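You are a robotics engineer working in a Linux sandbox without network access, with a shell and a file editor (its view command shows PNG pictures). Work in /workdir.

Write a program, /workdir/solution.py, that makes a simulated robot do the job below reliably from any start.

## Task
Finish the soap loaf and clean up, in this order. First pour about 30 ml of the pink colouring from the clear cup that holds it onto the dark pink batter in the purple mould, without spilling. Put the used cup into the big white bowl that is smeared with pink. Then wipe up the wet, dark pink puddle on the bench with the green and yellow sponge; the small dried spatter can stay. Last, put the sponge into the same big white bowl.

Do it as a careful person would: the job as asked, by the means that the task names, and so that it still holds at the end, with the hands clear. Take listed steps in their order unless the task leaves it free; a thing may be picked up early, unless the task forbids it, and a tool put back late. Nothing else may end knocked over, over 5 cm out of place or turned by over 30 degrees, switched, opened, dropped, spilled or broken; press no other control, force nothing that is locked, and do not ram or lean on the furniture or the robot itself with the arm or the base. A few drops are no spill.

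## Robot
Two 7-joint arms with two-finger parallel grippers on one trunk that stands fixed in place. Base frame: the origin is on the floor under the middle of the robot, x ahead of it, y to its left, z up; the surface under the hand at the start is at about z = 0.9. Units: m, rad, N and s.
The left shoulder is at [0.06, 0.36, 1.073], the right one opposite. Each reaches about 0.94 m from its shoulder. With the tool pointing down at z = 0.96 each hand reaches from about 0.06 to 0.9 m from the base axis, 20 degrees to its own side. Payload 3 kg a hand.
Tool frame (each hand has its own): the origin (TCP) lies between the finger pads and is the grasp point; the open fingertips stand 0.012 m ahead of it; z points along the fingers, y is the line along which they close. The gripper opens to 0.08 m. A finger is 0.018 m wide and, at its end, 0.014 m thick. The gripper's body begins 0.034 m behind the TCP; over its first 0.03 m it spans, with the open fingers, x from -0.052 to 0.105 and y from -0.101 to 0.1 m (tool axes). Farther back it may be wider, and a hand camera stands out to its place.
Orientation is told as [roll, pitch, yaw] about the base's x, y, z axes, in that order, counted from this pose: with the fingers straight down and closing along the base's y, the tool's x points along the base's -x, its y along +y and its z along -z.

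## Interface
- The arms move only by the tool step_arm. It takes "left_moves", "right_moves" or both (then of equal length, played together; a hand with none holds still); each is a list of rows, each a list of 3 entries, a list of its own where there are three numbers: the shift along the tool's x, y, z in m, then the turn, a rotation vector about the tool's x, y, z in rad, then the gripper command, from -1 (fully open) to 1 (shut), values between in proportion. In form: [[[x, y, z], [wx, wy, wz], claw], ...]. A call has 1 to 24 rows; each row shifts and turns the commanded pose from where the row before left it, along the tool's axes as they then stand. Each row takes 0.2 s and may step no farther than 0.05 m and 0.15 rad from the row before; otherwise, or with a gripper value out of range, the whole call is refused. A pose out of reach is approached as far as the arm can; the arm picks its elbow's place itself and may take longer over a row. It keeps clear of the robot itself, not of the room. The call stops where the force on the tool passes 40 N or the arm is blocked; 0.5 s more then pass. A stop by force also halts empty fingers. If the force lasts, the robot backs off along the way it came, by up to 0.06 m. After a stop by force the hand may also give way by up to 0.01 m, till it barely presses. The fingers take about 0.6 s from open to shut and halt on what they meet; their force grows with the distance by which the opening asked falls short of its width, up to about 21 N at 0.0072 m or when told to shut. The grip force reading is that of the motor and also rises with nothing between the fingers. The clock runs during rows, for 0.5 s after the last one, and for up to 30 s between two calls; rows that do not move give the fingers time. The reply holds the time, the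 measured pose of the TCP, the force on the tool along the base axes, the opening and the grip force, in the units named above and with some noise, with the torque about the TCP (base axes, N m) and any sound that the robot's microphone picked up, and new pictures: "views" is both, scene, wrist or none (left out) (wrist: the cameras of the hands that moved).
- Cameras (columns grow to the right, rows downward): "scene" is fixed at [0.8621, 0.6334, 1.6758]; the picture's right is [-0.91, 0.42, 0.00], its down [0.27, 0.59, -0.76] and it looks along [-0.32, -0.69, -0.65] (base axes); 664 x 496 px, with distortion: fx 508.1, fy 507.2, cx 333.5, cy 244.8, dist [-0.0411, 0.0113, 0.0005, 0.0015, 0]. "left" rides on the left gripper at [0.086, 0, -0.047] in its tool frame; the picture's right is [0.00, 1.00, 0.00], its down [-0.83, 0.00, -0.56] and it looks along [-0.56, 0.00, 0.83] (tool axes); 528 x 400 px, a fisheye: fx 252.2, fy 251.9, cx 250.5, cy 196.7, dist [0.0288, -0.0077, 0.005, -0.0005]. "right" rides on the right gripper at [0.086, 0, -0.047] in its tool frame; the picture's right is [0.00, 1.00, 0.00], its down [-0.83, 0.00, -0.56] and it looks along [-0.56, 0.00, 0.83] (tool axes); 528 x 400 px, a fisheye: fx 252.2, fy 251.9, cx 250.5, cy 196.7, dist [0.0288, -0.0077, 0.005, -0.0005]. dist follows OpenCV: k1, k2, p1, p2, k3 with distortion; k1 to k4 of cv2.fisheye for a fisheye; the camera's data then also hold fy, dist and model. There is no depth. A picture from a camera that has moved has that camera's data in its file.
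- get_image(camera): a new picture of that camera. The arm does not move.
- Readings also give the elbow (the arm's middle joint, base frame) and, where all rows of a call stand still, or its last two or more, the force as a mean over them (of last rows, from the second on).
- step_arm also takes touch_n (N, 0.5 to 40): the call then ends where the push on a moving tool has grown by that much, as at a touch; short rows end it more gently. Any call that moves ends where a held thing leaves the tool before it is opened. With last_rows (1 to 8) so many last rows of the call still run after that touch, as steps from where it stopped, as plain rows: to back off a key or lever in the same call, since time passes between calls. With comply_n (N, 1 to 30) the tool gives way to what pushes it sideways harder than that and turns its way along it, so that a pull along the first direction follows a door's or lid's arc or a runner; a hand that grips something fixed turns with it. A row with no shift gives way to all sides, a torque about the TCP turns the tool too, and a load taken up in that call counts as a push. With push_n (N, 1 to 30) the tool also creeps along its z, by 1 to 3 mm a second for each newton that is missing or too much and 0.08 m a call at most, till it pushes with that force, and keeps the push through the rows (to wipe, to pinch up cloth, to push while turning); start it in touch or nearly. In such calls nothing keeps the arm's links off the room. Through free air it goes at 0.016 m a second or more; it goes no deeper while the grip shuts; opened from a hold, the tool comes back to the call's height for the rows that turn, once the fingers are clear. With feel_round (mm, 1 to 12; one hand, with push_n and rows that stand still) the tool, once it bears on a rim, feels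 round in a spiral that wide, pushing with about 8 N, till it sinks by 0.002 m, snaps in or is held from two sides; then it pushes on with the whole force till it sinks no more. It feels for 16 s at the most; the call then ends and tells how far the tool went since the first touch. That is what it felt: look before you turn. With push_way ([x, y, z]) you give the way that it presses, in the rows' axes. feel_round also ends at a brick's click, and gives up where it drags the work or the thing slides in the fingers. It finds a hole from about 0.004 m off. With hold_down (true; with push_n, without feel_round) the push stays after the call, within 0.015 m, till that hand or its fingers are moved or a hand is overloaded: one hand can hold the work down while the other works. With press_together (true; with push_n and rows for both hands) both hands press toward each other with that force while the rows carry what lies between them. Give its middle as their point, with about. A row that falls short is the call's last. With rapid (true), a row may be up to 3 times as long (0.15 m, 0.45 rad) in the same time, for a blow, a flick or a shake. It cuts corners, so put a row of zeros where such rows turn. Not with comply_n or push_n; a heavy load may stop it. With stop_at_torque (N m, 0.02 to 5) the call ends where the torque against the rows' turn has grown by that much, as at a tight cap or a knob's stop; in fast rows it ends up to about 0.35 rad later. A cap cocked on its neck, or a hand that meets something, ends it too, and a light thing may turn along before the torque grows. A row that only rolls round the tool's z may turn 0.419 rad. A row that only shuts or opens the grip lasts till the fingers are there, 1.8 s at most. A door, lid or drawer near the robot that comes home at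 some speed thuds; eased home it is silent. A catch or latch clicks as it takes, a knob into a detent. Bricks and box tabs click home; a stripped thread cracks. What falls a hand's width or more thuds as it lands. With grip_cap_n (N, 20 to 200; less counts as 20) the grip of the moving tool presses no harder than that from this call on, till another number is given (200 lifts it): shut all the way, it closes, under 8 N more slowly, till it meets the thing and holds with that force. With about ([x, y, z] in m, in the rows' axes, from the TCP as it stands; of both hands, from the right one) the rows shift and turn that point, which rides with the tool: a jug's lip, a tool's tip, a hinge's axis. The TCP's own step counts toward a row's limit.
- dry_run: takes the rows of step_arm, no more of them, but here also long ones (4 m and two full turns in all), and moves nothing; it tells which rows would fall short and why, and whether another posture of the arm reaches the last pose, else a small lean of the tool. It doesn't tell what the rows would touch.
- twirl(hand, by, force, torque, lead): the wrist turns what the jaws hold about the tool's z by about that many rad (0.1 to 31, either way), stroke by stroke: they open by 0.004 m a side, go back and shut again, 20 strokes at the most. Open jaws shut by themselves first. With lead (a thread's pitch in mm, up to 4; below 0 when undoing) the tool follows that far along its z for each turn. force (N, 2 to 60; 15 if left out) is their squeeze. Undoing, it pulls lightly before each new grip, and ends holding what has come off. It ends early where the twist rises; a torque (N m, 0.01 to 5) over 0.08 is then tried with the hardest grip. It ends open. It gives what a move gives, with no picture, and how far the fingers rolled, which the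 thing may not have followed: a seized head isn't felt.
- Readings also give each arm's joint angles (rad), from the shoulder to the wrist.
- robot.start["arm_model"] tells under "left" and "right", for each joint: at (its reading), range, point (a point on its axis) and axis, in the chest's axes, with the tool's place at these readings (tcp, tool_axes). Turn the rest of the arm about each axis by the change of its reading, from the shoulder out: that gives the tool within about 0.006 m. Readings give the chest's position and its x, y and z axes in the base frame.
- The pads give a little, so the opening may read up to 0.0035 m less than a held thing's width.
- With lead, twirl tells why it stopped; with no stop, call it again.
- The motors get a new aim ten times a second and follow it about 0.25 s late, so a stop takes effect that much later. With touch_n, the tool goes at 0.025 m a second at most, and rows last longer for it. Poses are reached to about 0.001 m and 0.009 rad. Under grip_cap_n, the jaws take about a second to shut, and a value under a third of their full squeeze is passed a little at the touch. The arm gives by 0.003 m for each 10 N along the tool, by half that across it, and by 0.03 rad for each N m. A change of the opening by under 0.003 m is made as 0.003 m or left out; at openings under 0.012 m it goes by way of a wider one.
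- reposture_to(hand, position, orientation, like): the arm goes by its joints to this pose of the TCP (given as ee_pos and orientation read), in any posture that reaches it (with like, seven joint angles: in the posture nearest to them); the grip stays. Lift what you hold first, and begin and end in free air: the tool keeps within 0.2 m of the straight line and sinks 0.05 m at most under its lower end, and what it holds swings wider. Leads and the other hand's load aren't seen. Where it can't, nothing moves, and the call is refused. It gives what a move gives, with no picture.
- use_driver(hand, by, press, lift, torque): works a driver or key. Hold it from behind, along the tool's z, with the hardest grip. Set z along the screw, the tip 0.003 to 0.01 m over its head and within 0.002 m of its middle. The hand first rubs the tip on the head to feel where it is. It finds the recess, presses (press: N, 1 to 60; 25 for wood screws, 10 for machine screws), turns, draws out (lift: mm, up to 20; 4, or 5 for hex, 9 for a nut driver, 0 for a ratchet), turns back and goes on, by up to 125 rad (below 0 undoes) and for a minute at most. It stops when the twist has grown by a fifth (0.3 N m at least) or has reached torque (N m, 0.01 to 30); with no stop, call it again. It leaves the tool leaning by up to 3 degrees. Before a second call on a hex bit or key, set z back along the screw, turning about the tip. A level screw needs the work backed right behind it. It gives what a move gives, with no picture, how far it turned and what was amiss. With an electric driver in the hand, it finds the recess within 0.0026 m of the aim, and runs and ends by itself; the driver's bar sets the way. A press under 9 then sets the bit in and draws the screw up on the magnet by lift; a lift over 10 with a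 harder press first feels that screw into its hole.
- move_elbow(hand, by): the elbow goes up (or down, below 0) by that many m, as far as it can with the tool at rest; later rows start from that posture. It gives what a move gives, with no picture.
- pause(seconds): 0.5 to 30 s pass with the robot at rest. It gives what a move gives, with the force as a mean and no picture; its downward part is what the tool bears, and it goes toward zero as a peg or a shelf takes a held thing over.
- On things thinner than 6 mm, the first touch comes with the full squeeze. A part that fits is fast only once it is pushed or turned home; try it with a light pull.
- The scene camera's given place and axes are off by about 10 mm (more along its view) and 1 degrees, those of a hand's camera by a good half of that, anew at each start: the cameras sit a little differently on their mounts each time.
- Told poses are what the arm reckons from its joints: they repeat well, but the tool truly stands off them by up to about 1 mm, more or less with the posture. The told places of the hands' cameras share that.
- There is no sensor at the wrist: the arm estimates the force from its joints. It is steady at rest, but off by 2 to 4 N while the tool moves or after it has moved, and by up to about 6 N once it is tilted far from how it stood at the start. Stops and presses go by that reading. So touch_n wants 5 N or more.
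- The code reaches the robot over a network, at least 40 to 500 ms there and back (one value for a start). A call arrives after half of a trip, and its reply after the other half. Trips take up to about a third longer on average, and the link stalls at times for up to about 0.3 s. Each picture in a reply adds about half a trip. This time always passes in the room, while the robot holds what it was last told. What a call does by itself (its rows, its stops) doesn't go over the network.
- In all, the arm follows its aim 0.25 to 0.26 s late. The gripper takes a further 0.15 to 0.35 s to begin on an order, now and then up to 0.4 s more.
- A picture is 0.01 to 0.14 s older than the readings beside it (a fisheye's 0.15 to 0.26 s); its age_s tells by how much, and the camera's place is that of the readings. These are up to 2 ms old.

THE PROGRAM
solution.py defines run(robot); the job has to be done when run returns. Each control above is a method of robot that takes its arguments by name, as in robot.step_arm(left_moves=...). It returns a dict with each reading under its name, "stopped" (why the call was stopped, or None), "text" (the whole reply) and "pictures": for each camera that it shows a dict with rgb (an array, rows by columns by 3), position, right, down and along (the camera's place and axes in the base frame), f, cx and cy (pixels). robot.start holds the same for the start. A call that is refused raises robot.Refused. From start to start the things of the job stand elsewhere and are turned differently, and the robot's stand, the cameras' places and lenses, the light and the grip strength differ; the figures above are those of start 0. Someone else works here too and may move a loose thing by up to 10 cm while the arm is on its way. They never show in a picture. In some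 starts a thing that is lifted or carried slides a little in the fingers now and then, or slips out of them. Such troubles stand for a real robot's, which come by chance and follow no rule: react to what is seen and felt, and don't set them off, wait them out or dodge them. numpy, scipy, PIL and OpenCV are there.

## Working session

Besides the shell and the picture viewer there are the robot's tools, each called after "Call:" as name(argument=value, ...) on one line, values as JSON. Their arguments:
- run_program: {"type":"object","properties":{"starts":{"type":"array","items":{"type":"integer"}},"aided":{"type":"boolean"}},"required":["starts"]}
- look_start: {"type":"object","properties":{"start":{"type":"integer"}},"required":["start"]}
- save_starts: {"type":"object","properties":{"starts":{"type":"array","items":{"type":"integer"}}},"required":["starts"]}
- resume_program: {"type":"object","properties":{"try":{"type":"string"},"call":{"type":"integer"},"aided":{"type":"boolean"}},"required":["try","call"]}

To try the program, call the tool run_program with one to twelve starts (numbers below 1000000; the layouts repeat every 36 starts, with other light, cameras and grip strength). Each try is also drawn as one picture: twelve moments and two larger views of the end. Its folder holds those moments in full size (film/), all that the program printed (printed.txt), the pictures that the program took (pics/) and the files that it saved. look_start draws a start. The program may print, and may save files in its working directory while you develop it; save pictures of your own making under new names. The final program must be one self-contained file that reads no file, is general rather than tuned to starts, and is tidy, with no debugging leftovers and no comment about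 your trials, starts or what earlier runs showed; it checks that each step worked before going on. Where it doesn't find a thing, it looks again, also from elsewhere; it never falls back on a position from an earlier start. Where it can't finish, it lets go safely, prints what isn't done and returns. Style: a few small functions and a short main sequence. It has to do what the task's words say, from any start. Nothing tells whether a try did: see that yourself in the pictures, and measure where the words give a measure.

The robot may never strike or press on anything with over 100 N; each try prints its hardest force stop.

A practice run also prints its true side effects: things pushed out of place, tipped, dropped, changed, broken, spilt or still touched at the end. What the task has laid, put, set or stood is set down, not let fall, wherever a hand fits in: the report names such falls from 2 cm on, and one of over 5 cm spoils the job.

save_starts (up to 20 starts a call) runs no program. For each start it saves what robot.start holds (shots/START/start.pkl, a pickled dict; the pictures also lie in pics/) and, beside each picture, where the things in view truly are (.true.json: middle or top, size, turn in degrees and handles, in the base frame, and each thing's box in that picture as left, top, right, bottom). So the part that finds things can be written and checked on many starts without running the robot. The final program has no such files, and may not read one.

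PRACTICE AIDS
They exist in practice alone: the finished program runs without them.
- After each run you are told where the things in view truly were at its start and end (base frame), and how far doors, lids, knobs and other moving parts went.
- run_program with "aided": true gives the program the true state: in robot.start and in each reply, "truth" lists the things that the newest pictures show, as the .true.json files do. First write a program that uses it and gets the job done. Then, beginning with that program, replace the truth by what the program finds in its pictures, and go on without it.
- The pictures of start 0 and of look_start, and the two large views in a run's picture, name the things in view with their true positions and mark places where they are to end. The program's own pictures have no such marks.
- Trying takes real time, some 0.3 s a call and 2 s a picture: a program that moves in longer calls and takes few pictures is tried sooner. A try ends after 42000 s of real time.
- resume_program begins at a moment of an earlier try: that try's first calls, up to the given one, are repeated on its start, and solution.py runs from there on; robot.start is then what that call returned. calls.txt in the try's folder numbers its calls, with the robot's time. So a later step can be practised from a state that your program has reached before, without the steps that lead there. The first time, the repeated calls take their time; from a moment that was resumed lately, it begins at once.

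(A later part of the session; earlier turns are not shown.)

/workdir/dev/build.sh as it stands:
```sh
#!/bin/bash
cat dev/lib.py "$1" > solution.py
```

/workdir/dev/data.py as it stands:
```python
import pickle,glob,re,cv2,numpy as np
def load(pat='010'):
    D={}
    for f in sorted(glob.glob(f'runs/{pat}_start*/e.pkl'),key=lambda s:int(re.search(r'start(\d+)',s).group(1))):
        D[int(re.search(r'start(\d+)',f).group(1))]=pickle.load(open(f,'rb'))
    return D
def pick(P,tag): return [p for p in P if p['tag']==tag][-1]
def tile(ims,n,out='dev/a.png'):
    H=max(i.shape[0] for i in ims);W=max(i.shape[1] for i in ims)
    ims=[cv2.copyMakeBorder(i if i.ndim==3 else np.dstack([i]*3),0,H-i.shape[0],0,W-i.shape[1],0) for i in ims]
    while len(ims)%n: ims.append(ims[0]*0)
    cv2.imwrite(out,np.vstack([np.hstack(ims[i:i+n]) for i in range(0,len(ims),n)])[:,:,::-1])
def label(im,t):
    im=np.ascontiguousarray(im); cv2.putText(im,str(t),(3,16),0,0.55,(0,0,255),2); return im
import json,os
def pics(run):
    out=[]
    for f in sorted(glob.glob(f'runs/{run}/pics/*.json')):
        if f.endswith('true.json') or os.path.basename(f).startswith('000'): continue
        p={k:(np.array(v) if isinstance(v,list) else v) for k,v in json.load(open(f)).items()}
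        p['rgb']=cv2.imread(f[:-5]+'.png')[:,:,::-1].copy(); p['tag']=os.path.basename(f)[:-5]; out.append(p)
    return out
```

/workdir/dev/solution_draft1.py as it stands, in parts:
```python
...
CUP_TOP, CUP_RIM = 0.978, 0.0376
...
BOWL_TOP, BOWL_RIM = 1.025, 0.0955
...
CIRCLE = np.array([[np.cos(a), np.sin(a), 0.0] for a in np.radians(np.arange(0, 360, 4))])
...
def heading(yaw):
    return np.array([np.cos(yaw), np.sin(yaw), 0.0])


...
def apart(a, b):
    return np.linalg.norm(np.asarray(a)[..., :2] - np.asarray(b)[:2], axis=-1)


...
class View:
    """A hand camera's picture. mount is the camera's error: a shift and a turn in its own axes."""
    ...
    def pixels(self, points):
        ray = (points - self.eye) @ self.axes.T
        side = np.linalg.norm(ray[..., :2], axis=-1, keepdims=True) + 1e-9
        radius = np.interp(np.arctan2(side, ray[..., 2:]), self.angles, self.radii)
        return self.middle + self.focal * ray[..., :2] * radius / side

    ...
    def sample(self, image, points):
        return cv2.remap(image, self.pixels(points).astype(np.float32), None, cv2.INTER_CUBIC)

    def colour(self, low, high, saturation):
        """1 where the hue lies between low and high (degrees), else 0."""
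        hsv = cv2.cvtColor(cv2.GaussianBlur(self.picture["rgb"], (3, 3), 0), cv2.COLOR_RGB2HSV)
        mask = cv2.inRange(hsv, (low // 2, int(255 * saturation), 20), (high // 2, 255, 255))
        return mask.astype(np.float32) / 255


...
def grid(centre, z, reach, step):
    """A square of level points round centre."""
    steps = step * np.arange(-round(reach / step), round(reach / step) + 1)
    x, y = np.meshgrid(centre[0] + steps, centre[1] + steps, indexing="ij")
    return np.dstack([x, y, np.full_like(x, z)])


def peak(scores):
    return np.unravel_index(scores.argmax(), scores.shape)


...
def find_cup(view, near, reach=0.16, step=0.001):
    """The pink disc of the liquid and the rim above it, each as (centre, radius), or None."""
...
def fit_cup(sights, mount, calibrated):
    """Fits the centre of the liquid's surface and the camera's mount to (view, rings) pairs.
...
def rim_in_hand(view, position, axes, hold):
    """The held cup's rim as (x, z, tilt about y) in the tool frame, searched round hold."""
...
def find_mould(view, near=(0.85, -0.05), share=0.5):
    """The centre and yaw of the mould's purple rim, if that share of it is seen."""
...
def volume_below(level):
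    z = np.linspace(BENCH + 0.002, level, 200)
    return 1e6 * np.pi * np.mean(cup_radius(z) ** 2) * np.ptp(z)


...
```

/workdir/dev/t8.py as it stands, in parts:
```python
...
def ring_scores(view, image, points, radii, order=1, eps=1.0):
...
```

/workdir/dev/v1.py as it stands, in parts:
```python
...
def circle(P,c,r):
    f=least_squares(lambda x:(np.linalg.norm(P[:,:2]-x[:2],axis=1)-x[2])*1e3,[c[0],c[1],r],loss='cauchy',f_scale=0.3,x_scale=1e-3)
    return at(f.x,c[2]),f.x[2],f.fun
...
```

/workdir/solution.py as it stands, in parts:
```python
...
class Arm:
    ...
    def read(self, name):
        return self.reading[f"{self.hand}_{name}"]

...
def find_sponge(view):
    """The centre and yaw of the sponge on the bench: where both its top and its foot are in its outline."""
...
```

View /workdir/runs/013_start301411/film.png

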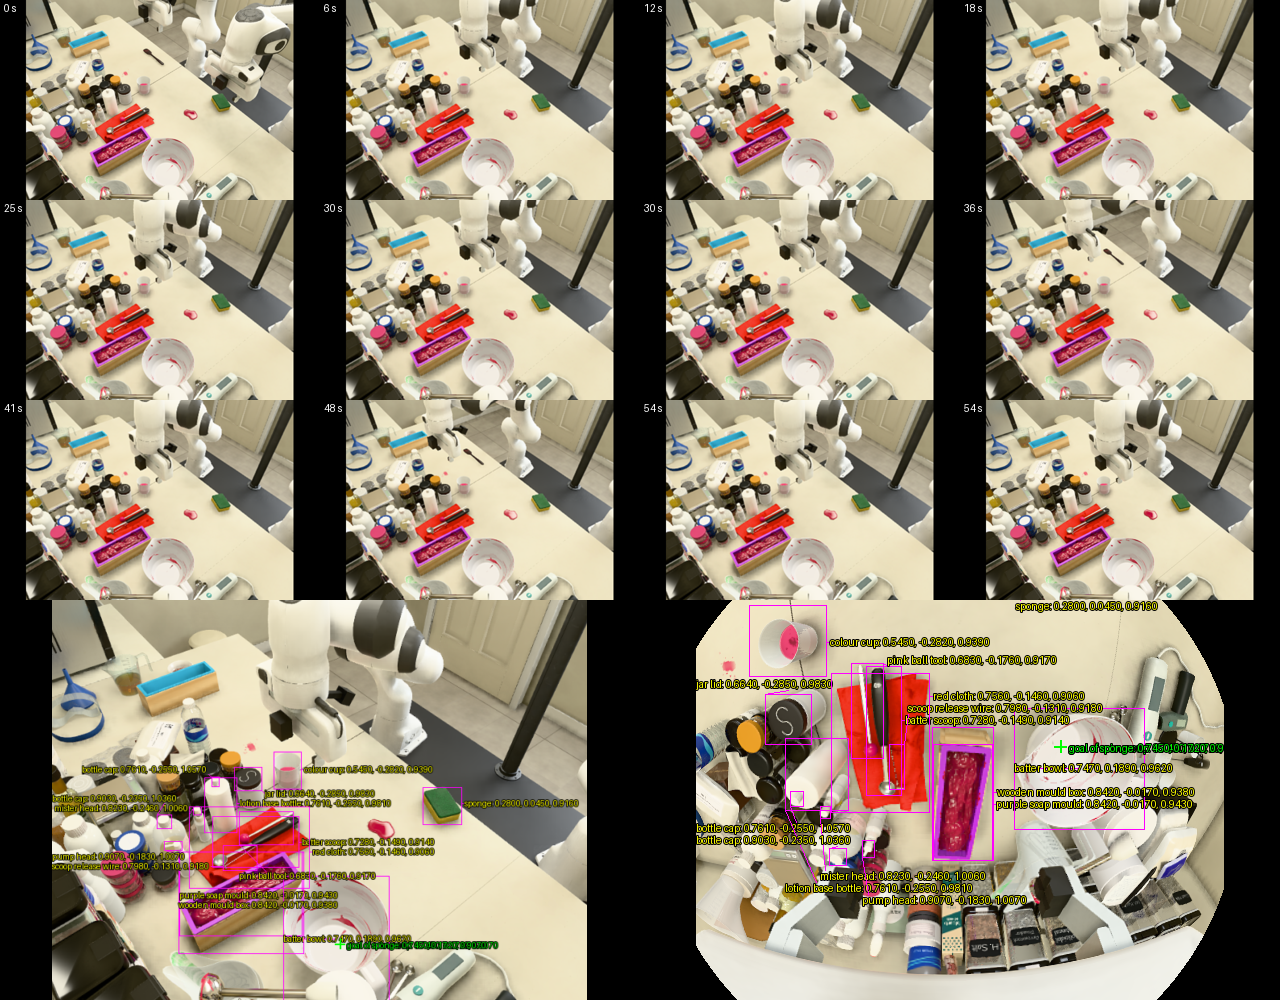

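View /workdir/runs/013_start938099/film.png

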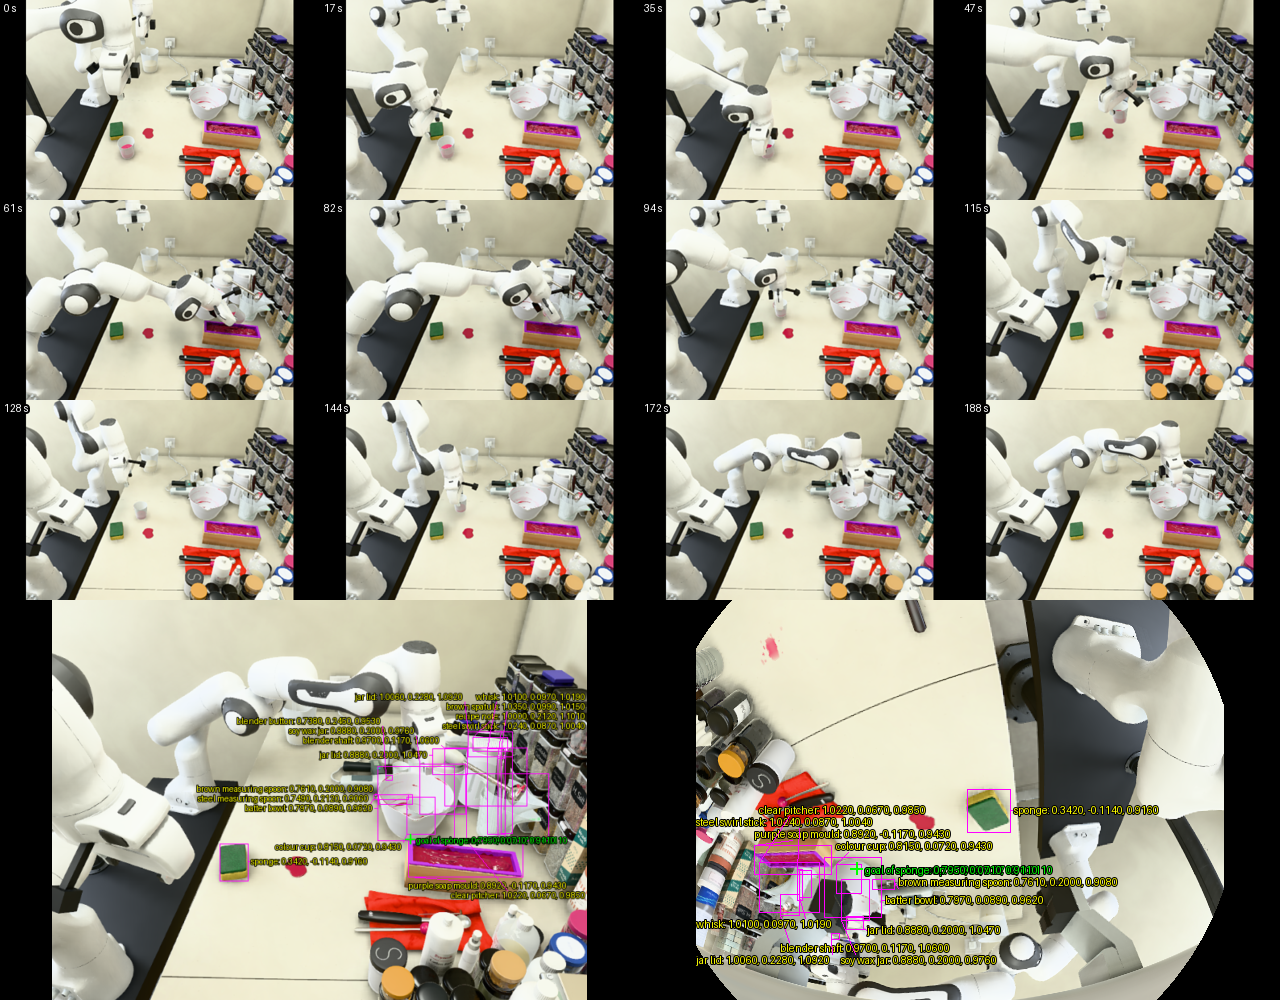

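```bash
cd /workdir; ls dev; cat > dev/replay.py <<'EOF'
# rebuild calibrations from a run's pictures
import sys; sys.path.insert(0,'dev'); sys.path.insert(0,'.')
from data import *; import solution as S; from solution import *
Z=np.zeros(6)
CAM=np.array([[0,1,0],[-0.83,0,-0.56],[-0.56,0,0.83]]); CAM/=np.linalg.norm(CAM,axis=1)[:,None]
def tool(p,off=(0.086,0,-0.047)):
    A=np.array([p['right'],p['down'],p['along']]); R=A.T@CAM; return p['position']-R@off,R
def calib(P,hand):
    Q=[p for p in P if p['tag'].endswith(hand) and abs(tool(p)[0][2]-1.065)<0.004][:3]
    if len(Q)<3: return None,Z
    sights=[]
    for p in Q:
        t,R=tool(p); near=t-0.05*heading(np.arctan2(-R[0,1],R[1,1])); v=View(p,Z); sights.append((v,find_cup(v,near)))
    return fit_cup(sights,Z,False) or (None,Z)
def runs(pat): return [d[5:] for d in sorted(glob.glob(f'runs/{pat}_start*'))]
EOF
cat > dev/t16.py <<'EOF'
from replay import *
ims=[]
for r in runs('01[13]'):
    P=pics(r); cR,mR=calib(P,'right'); cL,mL=calib(P,'left'); line=r[9:]
    line+=' V %.1f %.1f'%(volume_below(cR[2]) if cR is not None else 0,volume_below(cL[2]) if cL is not None else 0)
    for p in P:
        t,R=tool(p)
        if p['tag'].endswith('right') and t[0]>0.62 and t[2]<1.2 and R[0,2]>0.4:
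            v=View(p,mR); s=rim_in_hand(v,t,R); line+=f" | {p['tag'][:3]} {s and (round(s[0]*1e3,1),round(s[1]*57.3,1))}"
            if r[9:] in('915410','769233','938099'):
                im=p['rgb'].copy()
                if s:
                    d,l=s; x,y=CUP_RIM*CIRCLE[:,:2].T; rim=np.stack([x*np.cos(l)-d*np.sin(l),.96*y,-x*np.sin(l)-d*np.cos(l)],-1)
                    for q in v.pixels(t+rim@R.T)[::3]: cv2.circle(im,tuple(int(round(a)) for a in q),1,(0,255,0),-1)
                ims.append(label(im,r[9:]+' '+p['tag']))
        if p['tag'].endswith('left') and abs(t[2]-1.27)<0.01 and R[0,0]>0.5:
            v=View(p,mL); pts=grid((0.75,0.15),BOWL_TOP,0.2+BOWL_RIM,0.002); sc=ring_scores(v,v.blue,pts,BOWL_RIM+np.arange(-0.006,0.009,0.002),2).max(0)
            b=peak(sc*(apart(pts,(0.75,0.15))<0.2)); sm=(v.sample(v.pink,pts)>20)[apart(pts,pts[b])<BOWL_RIM].mean()
            if line.count('bowl')<4: line+=f" | bowl {pts[b][:2].round(3)} {sc[b]:.2f} {sm:.4f}"
    print(line)
tile(ims,3)
EOF
PYTHONPATH=dev python dev/t16.py
```

```text
a.png
all.py
b.png
base.py
build.sh
data.py
e1.py
e2.py
e3.py
e4.py
e5.py
e6.py
e7.py
lay.py
lib.py
m1.png
m2.png
m3.png
mock.py
mont.py
mounts.pkl
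ortho.py
sheet.py
solution_draft1.py
solution_v1.py
solution_v2.py
summ.py
t1.py
t10.py
t11.py
t12.py
t13.py
t14.py
t15.py
t2.py
t3.py
t4.py
t5.py
t6.py
t7.py
t8.py
t9.py
v1.pyTraceback (most recent call last):
  File "/workdir/dev/t16.py", line 1, in <module>
    from replay import *
  File "/workdir/dev/replay.py", line 3, in <module>
    from data import *; import solution as S; from solution import *
    ^^^^^^^^^^^^^^^^^^
  File "/workdir/dev/data.py", line 1, in <module>
    import pickle,glob,re,cv2,numpy as np
ModuleNotFoundError: No module named 'cv2'
```

View /workdir/dev/a.png

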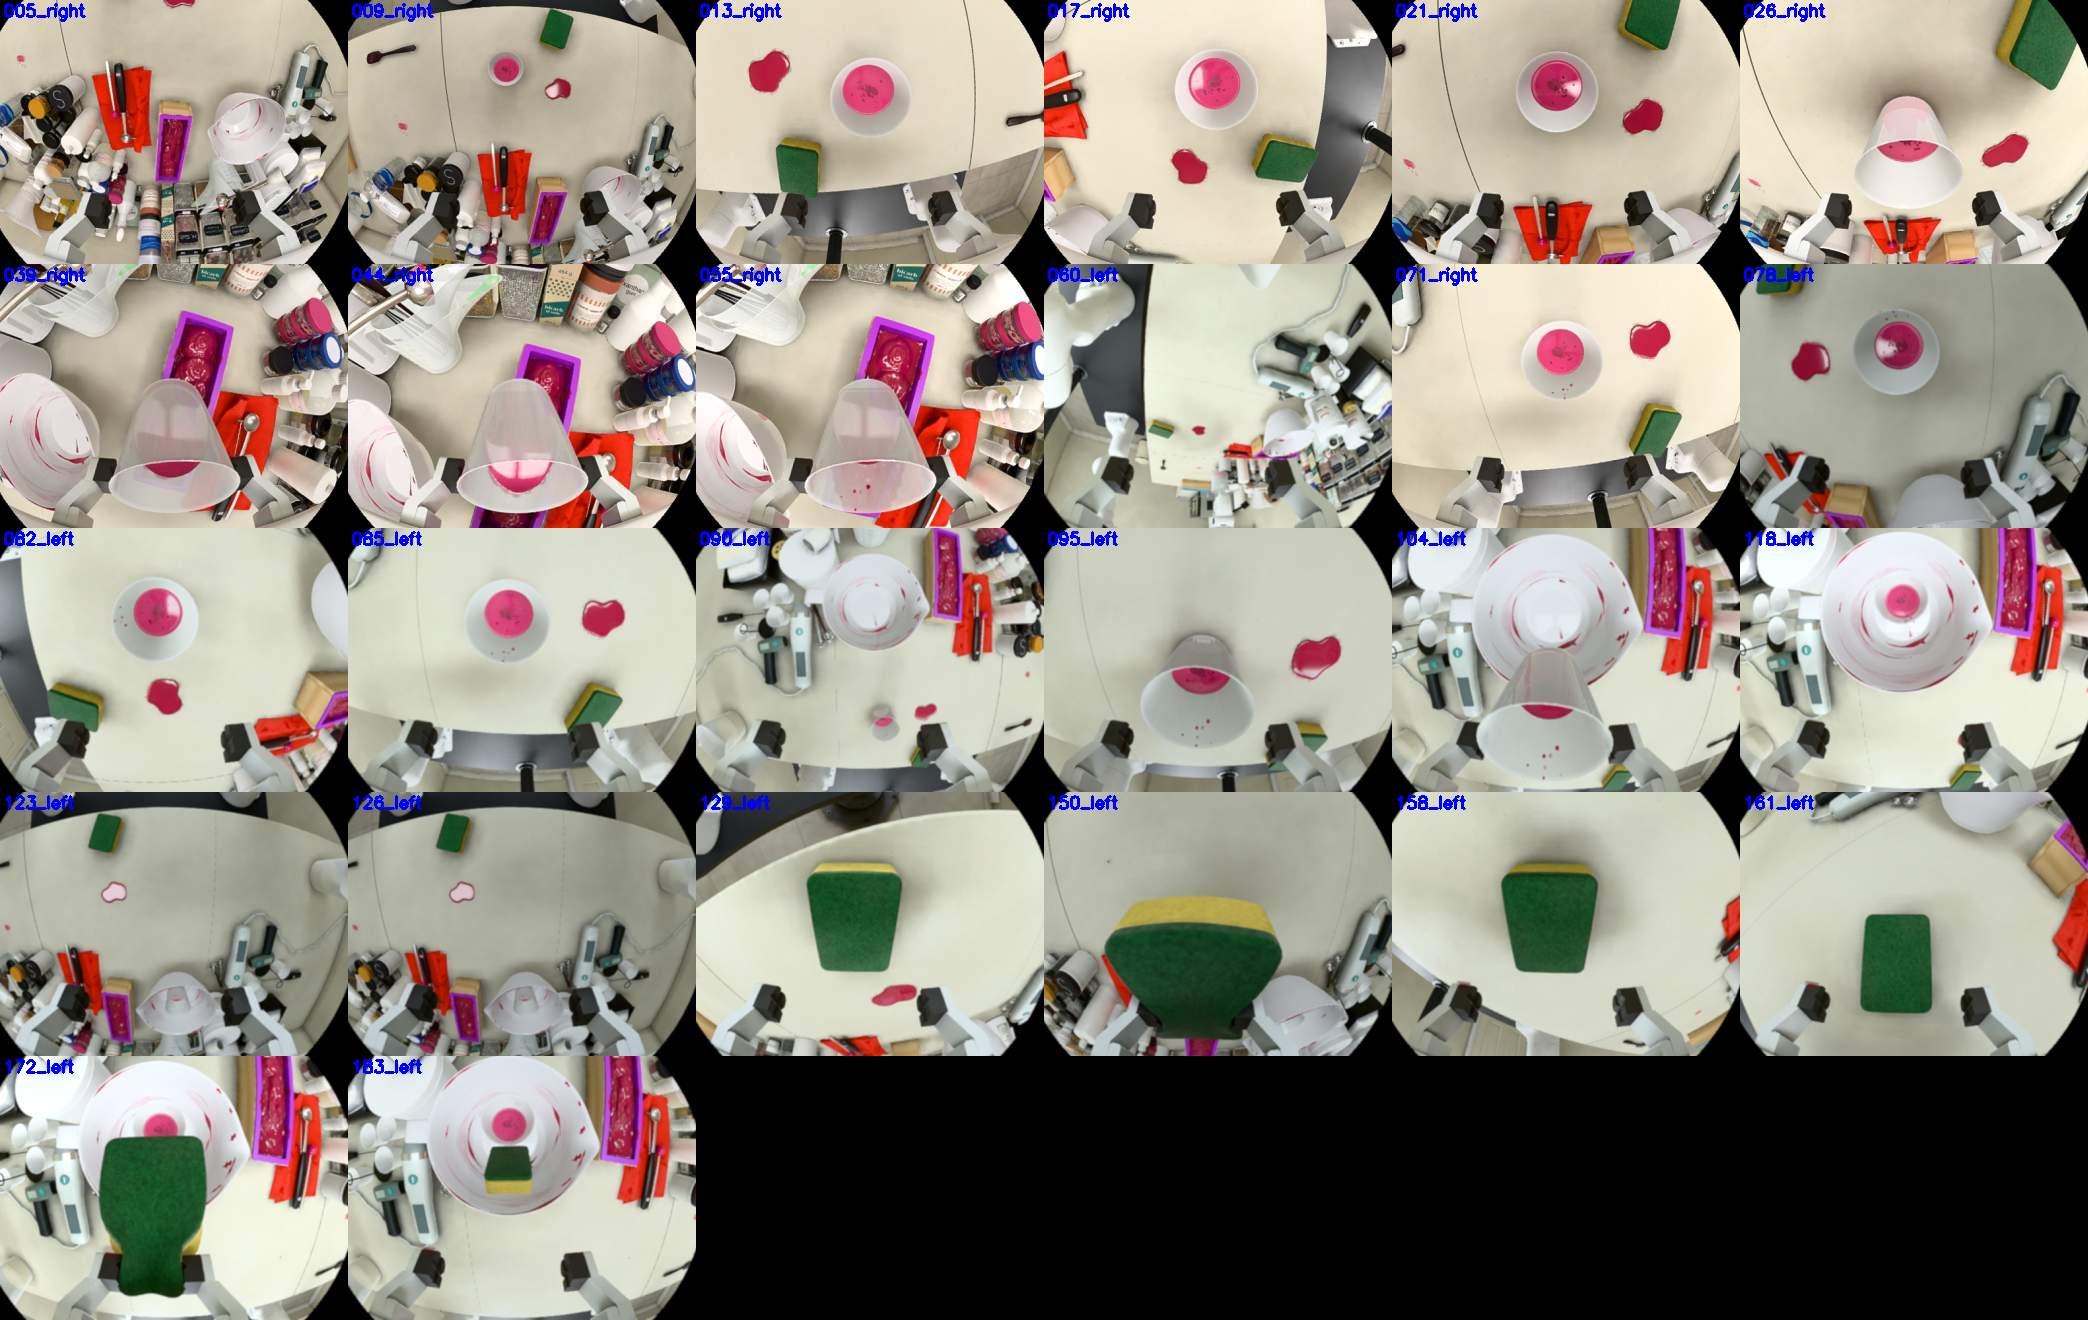

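```bash
cd /workdir; python dev/t16.py
```

```text
40 V 73.6 45.1 | 038 (np.float64(7.0), np.float64(2.0)) | 043 (np.float64(7.0), np.float64(2.0)) | 054 (np.float64(7.0), np.float64(2.0)) | bowl [0.746 0.222] 0.82 0.0022
51 V 73.4 43.5 | 039 (np.float64(6.5), np.float64(1.4)) | 044 (np.float64(6.5), np.float64(1.4)) | 055 (np.float64(6.5), np.float64(1.1)) | bowl [0.746 0.122] 0.80 0.0031
301411 V 0.0 0.0
34303 V 72.0 42.2 | 038 (np.float64(5.5), np.float64(1.1)) | 043 (np.float64(5.5), np.float64(1.1)) | 054 (np.float64(5.5), np.float64(0.9)) | bowl [0.794 0.172] 0.80 0.0080
423016 V 73.0 42.3 | 039 (np.float64(5.0), np.float64(0.9)) | 044 (np.float64(5.0), np.float64(0.6)) | 055 (np.float64(5.5), np.float64(0.3)) | bowl [0.694 0.07 ] 0.84 0.0048
549359 V 73.8 43.0 | 040 (np.float64(6.5), np.float64(1.1)) | 045 (np.float64(6.0), np.float64(1.4)) | 056 (np.float64(6.5), np.float64(0.9)) | bowl [0.694 0.07 ] 0.83 0.0070
625333 V 72.8 42.7 | 038 (np.float64(5.5), np.float64(0.3)) | 043 (np.float64(5.5), np.float64(0.3)) | 054 (np.float64(5.5), np.float64(0.3)) | bowl [0.742 0.072] 0.78 0.0041
734868 V 73.6 43.5 | 042 (np.float64(5.0), np.float64(0.6)) | 047 (np.float64(5.0), np.float64(0.6)) | 058 (np.float64(5.0), np.float64(0.6)) | bowl [0.794 0.12 ] 0.75 0.0087
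769233 V 72.9 40.8 | 041 (np.float64(7.0), np.float64(2.6)) | 046 (np.float64(6.5), np.float64(3.2)) | 057 (np.float64(7.0), np.float64(2.6)) | bowl [0.744 0.122] 0.82 0.0069
814550 V 73.5 40.9 | 038 (np.float64(5.0), np.float64(1.1)) | 043 (np.float64(4.5), np.float64(1.4)) | 054 (np.float64(5.0), np.float64(1.1)) | bowl [0.744 0.072] 0.79 0.0010 | bowl [0.744 0.072] 0.84 0.0004 | bowl [0.746 0.072] 0.77 0.0000 | bowl [0.744 0.072] 0.80 0.0001
872865 V 73.4 43.5 | 038 (np.float64(6.0), np.float64(0.6)) | 043 (np.float64(6.0), np.float64(0.9)) | 054 (np.float64(6.0), np.float64(0.6)) | bowl [0.746 0.17 ] 0.79 0.0027
875113 V 71.9 40.9 | 039 (np.float64(5.5), np.float64(1.1)) | 044 (np.float64(5.5), np.float64(1.1)) | 055 (np.float64(5.5), np.float64(1.1)) | bowl [0.696 0.072] 0.85 0.0036
915410 V 72.9 33.2 | 038 (np.float64(6.5), np.float64(2.3)) | 043 (np.float64(6.5), np.float64(2.3)) | 054 (np.float64(6.5), np.float64(2.3)) | bowl [0.744 0.072] 0.78 0.0014 | bowl [0.742 0.072] 0.82 0.0015 | bowl [0.746 0.072] 0.77 0.0000 | bowl [0.744 0.072] 0.76 0.0018
938099 V 72.0 40.9 | 038 (np.float64(4.5), np.float64(0.6)) | 043 (np.float64(4.5), np.float64(0.6)) | 054 (np.float64(4.5), np.float64(0.6)) | bowl [0.794 0.07 ] 0.77 0.0043
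```

View /workdir/dev/a.png

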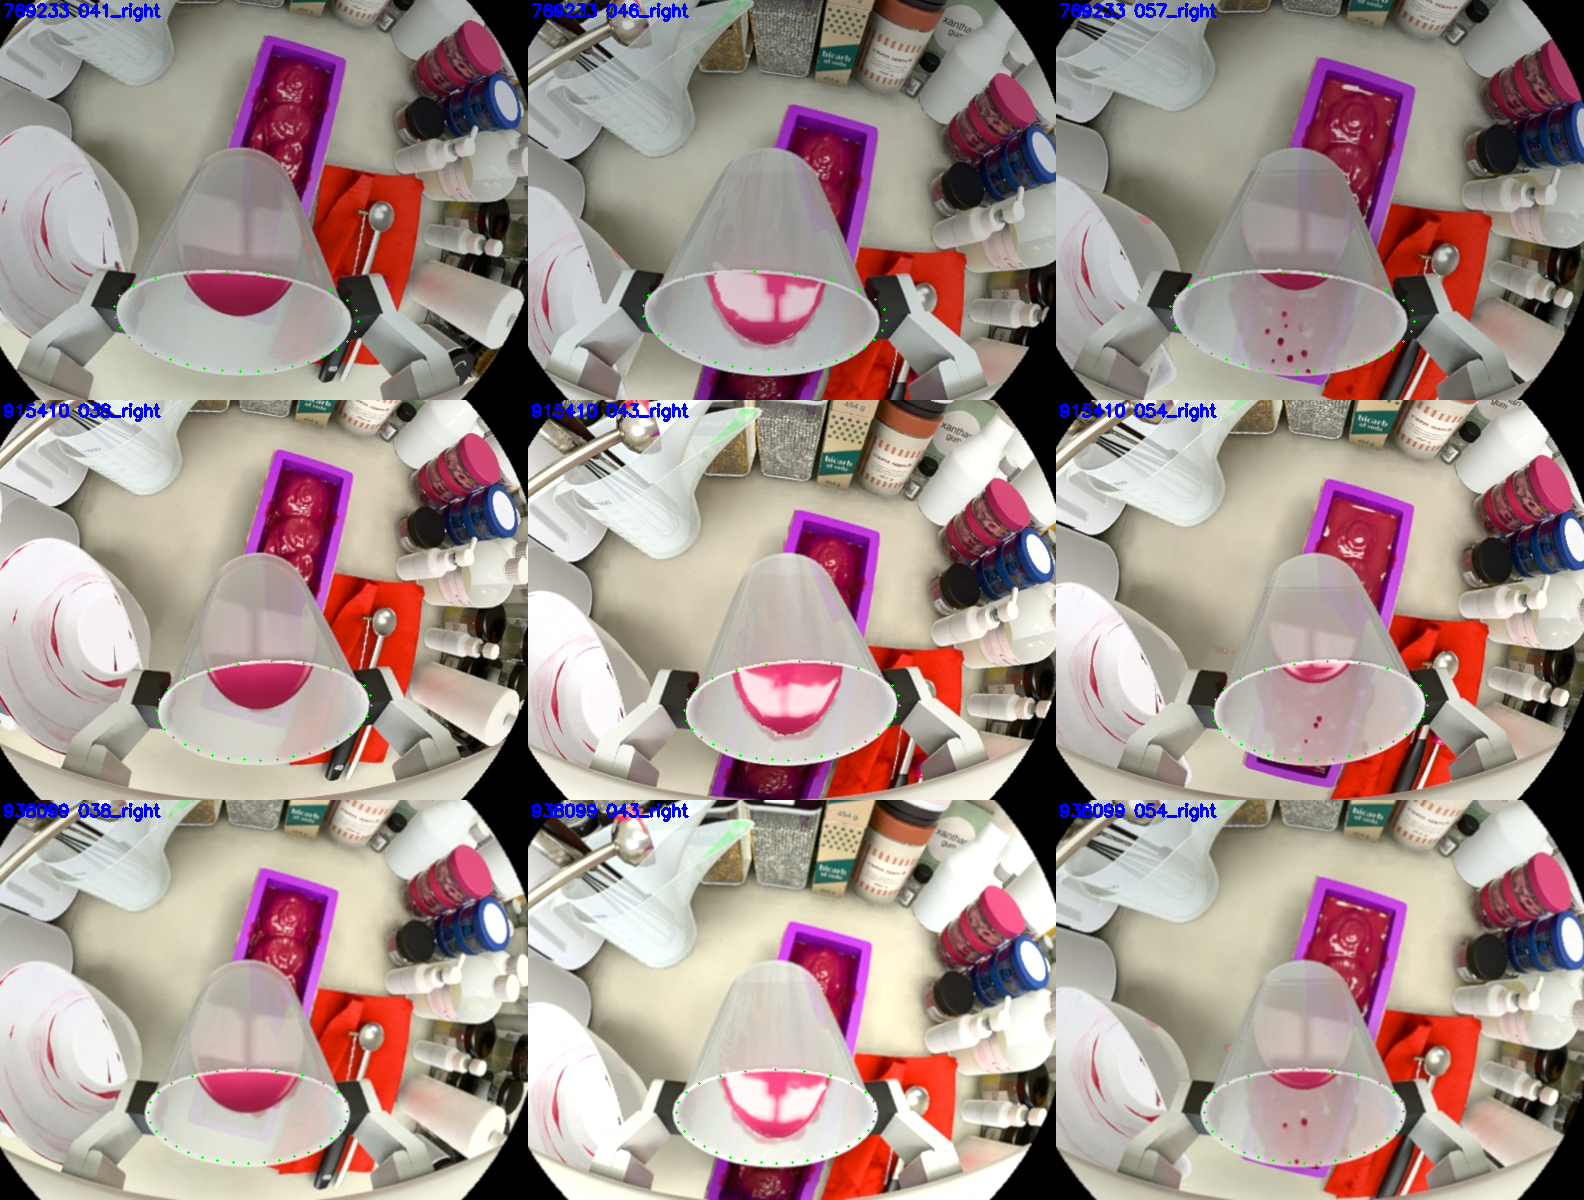

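Call:
save_starts(starts=[1001,2002,3003,4004,5005,6006,7007,8008,9009,10010,11011,12012,13013,14014,15015,16016,17017,18018,19019,20020])

```text
shots/1001: start.pkl, pics/000_scene.true.json, pics/000_right.true.json, pics/000_left.true.json
shots/2002: start.pkl, pics/000_scene.true.json, pics/000_right.true.json, pics/000_left.true.json
shots/3003: start.pkl, pics/000_scene.true.json, pics/000_right.true.json, pics/000_left.true.json
shots/4004: start.pkl, pics/000_scene.true.json, pics/000_right.true.json, pics/000_left.true.json
shots/5005: start.pkl, pics/000_scene.true.json, pics/000_right.true.json, pics/000_left.true.json
shots/6006: start.pkl, pics/000_scene.true.json, pics/000_right.true.json, pics/000_left.true.json
shots/7007: start.pkl, pics/000_scene.true.json, pics/000_right.true.json, pics/000_left.true.json
shots/8008: start.pkl, pics/000_scene.true.json, pics/000_right.true.json, pics/000_left.true.json
shots/9009: start.pkl, pics/000_scene.true.json, pics/000_right.true.json, pics/000_left.true.json
shots/10010: start.pkl, pics/000_scene.true.json, pics/000_right.true.json, pics/000_left.true.json
shots/11011: start.pkl, pics/000_scene.true.json, pics/000_right.true.json, pics/000_left.true.json
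shots/12012: start.pkl, pics/000_scene.true.json, pics/000_right.true.json, pics/000_left.true.json
shots/13013: start.pkl, pics/000_scene.true.json, pics/000_right.true.json, pics/000_left.true.json
shots/14014: start.pkl, pics/000_scene.true.json, pics/000_right.true.json, pics/000_left.true.json
shots/15015: start.pkl, pics/000_scene.true.json, pics/000_right.true.json, pics/000_left.true.json
shots/16016: start.pkl, pics/000_scene.true.json, pics/000_right.true.json, pics/000_left.true.json
shots/17017: start.pkl, pics/000_scene.true.json, pics/000_right.true.json, pics/000_left.true.json
shots/18018: start.pkl, pics/000_scene.true.json, pics/000_right.true.json, pics/000_left.true.json
shots/19019: start.pkl, pics/000_scene.true.json, pics/000_right.true.json, pics/000_left.true.json
shots/20020: start.pkl, pics/000_scene.true.json, pics/000_right.true.json, pics/000_left.true.json
```

Call:
save_starts(starts=[21021,22022,23023,24024,25025,26026,27027,28028,29029,30030,31031,32032,33033,34034,35035,36036,37037,38038,39039,301411])

```text
shots/21021: start.pkl, pics/000_scene.true.json, pics/000_right.true.json, pics/000_left.true.json
shots/22022: start.pkl, pics/000_scene.true.json, pics/000_right.true.json, pics/000_left.true.json
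shots/23023: start.pkl, pics/000_scene.true.json, pics/000_right.true.json, pics/000_left.true.json
shots/24024: start.pkl, pics/000_scene.true.json, pics/000_right.true.json, pics/000_left.true.json
shots/25025: start.pkl, pics/000_scene.true.json, pics/000_right.true.json, pics/000_left.true.json
shots/26026: start.pkl, pics/000_scene.true.json, pics/000_right.true.json, pics/000_left.true.json
shots/27027: start.pkl, pics/000_scene.true.json, pics/000_right.true.json, pics/000_left.true.json
shots/28028: start.pkl, pics/000_scene.true.json, pics/000_right.true.json, pics/000_left.true.json
shots/29029: start.pkl, pics/000_scene.true.json, pics/000_right.true.json, pics/000_left.true.json
shots/30030: start.pkl, pics/000_scene.true.json, pics/000_right.true.json, pics/000_left.true.json
shots/31031: start.pkl, pics/000_scene.true.json, pics/000_right.true.json, pics/000_left.true.json
shots/32032: start.pkl, pics/000_scene.true.json, pics/000_right.true.json, pics/000_left.true.json
shots/33033: start.pkl, pics/000_scene.true.json, pics/000_right.true.json, pics/000_left.true.json
shots/34034: start.pkl, pics/000_scene.true.json, pics/000_right.true.json, pics/000_left.true.json
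shots/35035: start.pkl, pics/000_scene.true.json, pics/000_right.true.json, pics/000_left.true.json
shots/36036: start.pkl, pics/000_scene.true.json, pics/000_right.true.json, pics/000_left.true.json
shots/37037: start.pkl, pics/000_scene.true.json, pics/000_right.true.json, pics/000_left.true.json
shots/38038: start.pkl, pics/000_scene.true.json, pics/000_right.true.json, pics/000_left.true.json
shots/39039: start.pkl, pics/000_scene.true.json, pics/000_right.true.json, pics/000_left.true.json
shots/301411: start.pkl, pics/000_scene.true.json, pics/000_right.true.json, pics/000_left.true.json
```

```bash
cd /workdir; cat > dev/t17.py <<'EOF'
from replay import *
def wb(rgb):
    f=rgb.reshape(-1,3).astype(np.float32); g=f.sum(1); ok=(f.max(1)<250)&(g>np.percentile(g,50))&(np.ptp(f,axis=1)<0.3*f.max(1))
    w=np.median(f[ok],0); return w
rows=[]; ims=[]
items=[(r[9:],pics(r)[0]) for r in runs('01[13]')]+[(str(s),pick(P,'mould')) for s,P in load().items()]
for name,p in items:
    w=wb(p['rgb']); out=[]
    for im in p['rgb'],np.clip(p['rgb']*(w.mean()/w),0,255).astype(np.uint8):
        hsv=cv2.cvtColor(cv2.GaussianBlur(im,(3,3),0),cv2.COLOR_RGB2HSV).astype(int)
        m=(hsv[...,0]*2>250)&(hsv[...,0]*2<320)&(hsv[...,1]>100)&(hsv[...,2]>90); m[:120]=0; m[300:]=0; m[:,:170]=0; m[:,370:]=0
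        out.append((np.percentile(hsv[m][:,0]*2,[10,50,90]).astype(int).tolist(),int(np.median(hsv[m][:,1])),int(m.sum())))
    v=View(p,Z); r=find_mould(v,share=0.05)
    sc=max(t for t in np.arange(0.05,1,0.05) if find_mould(v,share=t) is not None) if name in('301411','40','51') else None
    print(name,w,out,sc)
    if name=='301411': ims=[p['rgb'],(v.colour(262,304,0.4)*255).astype(np.uint8)]
tile(ims,2)
EOF
python dev/t17.py
```

```text
40 [175. 177. 160.] [([286, 288, 304], 189, 1568), ([280, 284, 298], 195, 1655)] 0.8500000000000001
51 [206. 198. 179.] [([290, 296, 310], 190, 1721), ([282, 286, 304], 196, 1816)] 0.8
301411 [226. 216. 186.] [([296, 302, 314], 175, 1553), ([284, 288, 308], 187, 1790)] 0.45
34303 [216. 214. 197.] [([286, 292, 310], 179, 1545), ([280, 285, 306], 185, 1650)] None
423016 [236. 223. 191.] [([296, 300, 314], 168, 1987), ([280, 284, 304], 181, 2220)] None
549359 [174. 180. 168.] [([284, 288, 300], 176, 1873), ([282, 286, 298], 181, 1960)] None
625333 [227. 216. 192.] [([294, 298, 312], 170, 1683), ([282, 286, 306], 181, 1855)] None
734868 [231. 230. 207.] [([288, 293, 310], 178, 1482), ([282, 286, 308], 186, 1618)] None
769233 [190. 190. 177.] [([286, 288, 306], 176, 1859), ([280, 284, 304], 181, 1941)] None
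814550 [217. 217. 194.] [([288, 292, 308], 174, 1584), ([282, 284, 306], 183, 1742)] None
872865 [227. 213. 186.] [([294, 300, 312], 175, 1738), ([280, 284, 306], 185, 1983)] None
875113 [209. 231. 221.] [([278, 280, 306], 181, 2261), ([282, 286, 306], 183, 2258)] None
915410 [234. 228. 209.] [([290, 294, 310], 175, 1792), ([282, 286, 306], 182, 1921)] None
938099 [231. 228. 203.] [([290, 295, 312], 170, 1392), ([280, 286, 306], 180, 1560)] None
0 [245. 238. 216.] [([290, 294, 310], 173, 1461), ([282, 286, 308], 179, 1585)] None
1 [231. 229. 211.] [([286, 292, 310], 172, 1495), ([280, 284, 308], 178, 1610)] None
2 [210. 211. 191.] [([286, 290, 308], 180, 1826), ([280, 284, 302], 187, 1929)] None
5 [228. 214. 189.] [([294, 300, 314], 179, 1391), ([282, 286, 306], 189, 1534)] None
6 [237. 234. 219.] [([286, 290, 310], 178, 1929), ([282, 286, 308], 183, 2036)] None
7 [218. 215. 190.] [([290, 294, 310], 175, 1486), ([280, 284, 306], 184, 1652)] None
8 [225. 212. 198.] [([290, 296, 312], 183, 1513), ([282, 286, 308], 189, 1603)] None
9 [216. 204. 180.] [([294, 300, 314], 183, 1702), ([282, 286, 306], 191, 1859)] None
10 [172. 164. 149.] [([294, 298, 312], 194, 1725), ([284, 288, 298], 200, 1721)] None
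12 [212. 208. 187.] [([290, 294, 310], 173, 1982), ([280, 284, 306], 181, 2159)] None
13 [217. 209. 192.] [([292, 296, 310], 170, 1730), ([282, 286, 306], 178, 1839)] None
14 [242. 235. 205.] [([294, 298, 312], 170, 1811), ([282, 286, 306], 180, 2032)] None
```

View /workdir/dev/a.png

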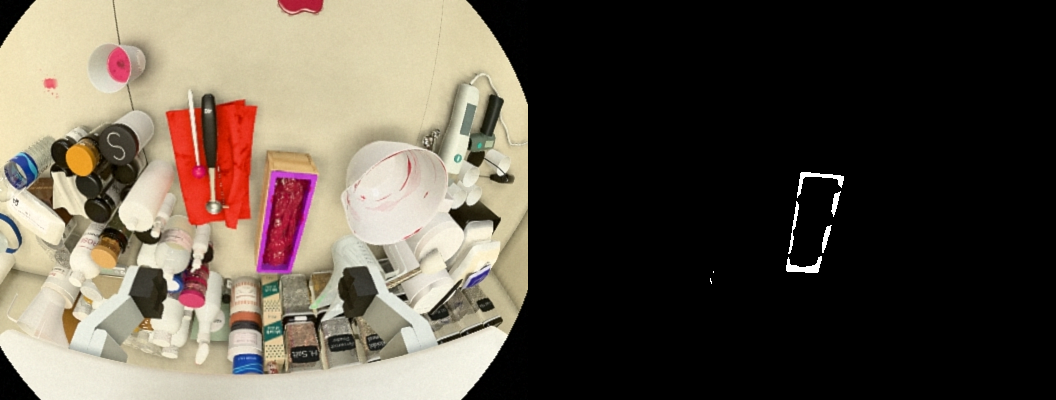

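```bash
cd /workdir; cat > dev/ed.py <<'EOF'
class Ed:
    def __init__(s,f='solution.py'): s.f=f; s.s=open(f).read()
    def between(s,a,b,new):
        i=s.s.index(a); j=s.s.index(b,i); s.s=s.s[:i]+new+s.s[j:]
    def rep(s,a,b):
        assert s.s.count(a)==1,(a,s.s.count(a)); s.s=s.s.replace(a,b)
    def save(s): open(s.f,'w').write(s.s)
EOF
python - <<'EOF'
import sys; sys.path.insert(0,'dev')
from ed import Ed
e=Ed()
e.rep('''class View:''','''def white_balanced(rgb):
    """The picture with its brighter, weakly coloured parts (mostly the bench) made grey."""
    pixels = rgb.reshape(-1, 3).astype(np.float32)
    pixels = pixels[(pixels.max(1) < 250) & (np.ptp(pixels, axis=1) < 0.3 * pixels.max(1))]
    white = np.median(pixels[pixels.sum(1) >= np.median(pixels.sum(1))], 0)
    return rgb * (white.mean() / white)


class View:''')
e.rep('''        self.red, self.green, self.blue = cv2.split(picture["rgb"].astype(np.float32))
''','''        self.rgb = white_balanced(picture["rgb"])
        self.red, self.green, self.blue = cv2.split(self.rgb)
''')
e.between('''        hsv = cv2.cvtColor(''','''class Arm''','''        hue, strength, value = cv2.split(cv2.cvtColor(cv2.GaussianBlur(self.rgb, (3, 3), 0), cv2.COLOR_RGB2HSV))
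        return np.float32((low < hue) & (hue < high) & (strength > saturation) & (value > 20))


''')
e.rep('cv2.GaussianBlur(view.picture["rgb"], (0, 0), 0.7), points) + 1.0','cv2.GaussianBlur(view.rgb, (0, 0), 0.7), points).clip(1)')
e.save()
EOF
cat > dev/t18.py <<'EOF'
from replay import *
H={'green':[],'yellow':[]}; bad=[]; n={'sponge':0,'colour cup':0,'purple soap mould':0}; errs={k:[] for k in n}
for d in sorted(glob.glob('shots/*')):
    st=pickle.load(open(d+'/start.pkl','rb'))
    for h in 'left','right':
        p=st['pictures'][h]; v=View(p,Z); T=json.load(open(f'{d}/pics/000_{h}.true.json')); T=T if isinstance(T,list) else T.get('things')
        for t in T:
            if t['name'] not in n: continue
            c=np.array(t['centre']); q=v.pixels(c+np.array([[a,b,0] for a in(-.07,.07) for b in (-.07,.07)])*(1.8 if 'mould' in t['name'] else 0.9))
            if q[:,1].min()<0 or q[:,1].max()>265 or abs(q[:,0]-255).max()>215: continue
            n[t['name']]+=1
            if t['name']=='sponge': r=find_sponge(v); r=r and r[0]
            elif t['name']=='colour cup': r=find_cup(v,(0.45,-0.1),0.36,0.002); r=r and r[0][0]
            else: r=find_mould(v); r=r and r[0]
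            if r is None or apart(r,c)>0.03: bad.append((d,h,t['name'],None if r is None else r.round(3),c,q.mean(0).round()))
            else: errs[t['name']].append(apart(r,c))
            if t['name']=='sponge':
                hsv=cv2.cvtColor(cv2.GaussianBlur(v.rgb,(3,3),0),cv2.COLOR_RGB2HSV); H['green'].append(np.median(v.sample(hsv,grid(c,0.932,0.015,0.003)).reshape(-1,3),0))
                x0,y0=q.min(0).astype(int); x1,y1=q.max(0).astype(int); b=hsv[y0:y1,x0:x1].reshape(-1,3); b=b[(b[:,0]>25)&(b[:,0]<75)&(b[:,1]>0.3)]
                if len(b)>60: H['yellow'].append(np.median(b,0))
print(n,{k:np.round(np.percentile(e,[50,100])*1e3) for k,e in errs.items() if e})
for k,a in H.items(): print(k,np.percentile(a,[0,50,100],axis=0).T.round(2).tolist())
for b in bad: print(b)
EOF
python dev/t18.py; python dev/t9.py | cut -c1-260
```

```text
{'sponge': 36, 'colour cup': 58, 'purple soap mould': 18} {'sponge': array([ 7., 15.]), 'colour cup': array([ 7., 28.]), 'purple soap mould': array([ 9., 22.])}
green [[126.62, 136.64, 140.43], [0.46, 0.61, 0.83], [62.24, 93.96, 119.3]]
yellow [[49.02, 51.09, 57.51], [0.42, 0.52, 0.67], [114.99, 140.38, 176.21]]
('shots/17', 'right', 'colour cup', array([0.786, 0.042, 0.927]), array([ 0.574, -0.039,  0.939]), array([330., 121.]))
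('shots/2', 'left', 'colour cup', array([ 0.478, -0.01 ,  0.927]), array([0.5  , 0.011, 0.939]), array([110.,  72.]))
0: survey [17, -16] Lsurvey [5, 2] cupin [-3, -1] | Lsurvey2 ([0, -1], 0) | sp above ([3, 0], 1) | Lsurvey2 ([-389, 14], 903, [60, 74]) [903] | puddle ([-391, 15], 830, [60, 72]) [831] | spot [488, 92] dsp 0.16 dpud 0.14 1.4
1: survey [9, 2] Lsurvey [4, -1] cupin [-2, 0] | Lsurvey2 ([-1, -3], 1) | sp above ([1, -1], 1) | Lsurvey2 ([-389, 14], 907, [60, 76]) [900] | puddle ([-392, 17], 834, [58, 72]) [830] | spot [472, 80] dsp 0.16 dpud 0.13 1.3
2: survey [4, 13] Lsurvey [-9, -5] cupin [0, -2] | Lsurvey2 ([1, -1], -1) | sp above ([0, -1], 0) | Lsurvey2 ([-391, 13], 859, [60, 74]) [861] | puddle ([-389, 14], 853, [60, 74]) [852] | spot [448, 56] dsp 0.17 dpud 0.16 1.4
5: survey [8, -6] Lsurvey [-16, 0] cupin [-2, 0] | Lsurvey2 ([3, -1], 1) | sp above ([-1, 1], 0) | Lsurvey2 ([-389, 14], 878, [60, 76]) [880] | puddle ([-391, 15], 837, [60, 74]) [836] | spot [364, -68] dsp 0.24 dpud 0.14 1.3
6: survey [0, -2] Lsurvey [-1, 0] cupin [-1, 0] | Lsurvey2 ([4, 1], 0) | sp above ([4, -1], 0) | Lsurvey2 ([-388, 16], 879, [60, 76]) [879] | puddle ([-389, 17], 847, [60, 74]) [846] | spot [364, -108] dsp 0.22 dpud 0.14 1.3
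7: survey [4, -9] Lsurvey [-5, -5] cupin [-2, 0] | Lsurvey2 ([5, -6], -1) | sp above ([0, -2], -3) | Lsurvey2 ([-392, 9], 890, [60, 76]) [894] | puddle ([-392, 15], 833, [58, 72]) [829] | spot [388, 60] dsp 0.20 dpud 0.16 1.3
8: survey [2, 0] Lsurvey [-6, 2] cupin [-1, -1] | Lsurvey2 ([3, 0], 0) | sp above ([1, -1], 0) | Lsurvey2 ([-388, 15], 874, [60, 74]) [874] | puddle ([-390, 16], 839, [60, 72]) [842] | spot [368, 24] dsp 0.16 dpud 0.15 1.3
9: survey [7, -6] Lsurvey [-6, 4] cupin [-3, 1] | Lsurvey2 ([4, -2], -1) | sp above ([0, 0], -1) | Lsurvey2 ([-391, 15], 894, [60, 74]) [893] | puddle ([-392, 17], 834, [58, 72]) [834] | spot [364, -104] dsp 0.39 dpud 0.13 1.3
10: survey [-1, 0] Lsurvey [6, -18] cupin [-3, 1] | Lsurvey2 ([3, -2], -1) | sp above ([2, -3], -1) | Lsurvey2 ([-390, 13], 860, [58, 74]) [860] | puddle ([-391, 16], 824, [58, 74]) [812] | spot [508, 148] dsp 0.15 dpud 0.21 1.3
12: survey [-4, -8] Lsurvey [-12, -1] cupin [0, -1] | Lsurvey2 ([2, 0], 1) | sp above ([1, 1], 0) | Lsurvey2 ([-390, 16], 851, [60, 74]) [854] | puddle ([-391, 16], 817, [60, 70]) [818] | spot [492, -116] dsp 0.35 dpud 0.12 1.3
13: survey [2, -2] Lsurvey [-2, -10] cupin [-1, 0] | Lsurvey2 ([3, -4], 0) | sp above ([-1, -2], 0) | Lsurvey2 ([-389, 10], 857, [60, 74]) [867] | puddle ([-390, 14], 829, [60, 72]) [822] | spot [464, 44] dsp 0.15 dpud 0.15 1.3
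14: survey [-11, -2] Lsurvey [-7, 1] cupin [-3, 2] | Lsurvey2 ([-1, -2], -2) | sp above ([0, -1], -1) | Lsurvey2 ([-392, 9], 912, [62, 76]) [908] | puddle ([-391, 14], 853, [60, 74]) [853] | spot [448, 56] dsp 0.22 dpud 0.16 1.3
```

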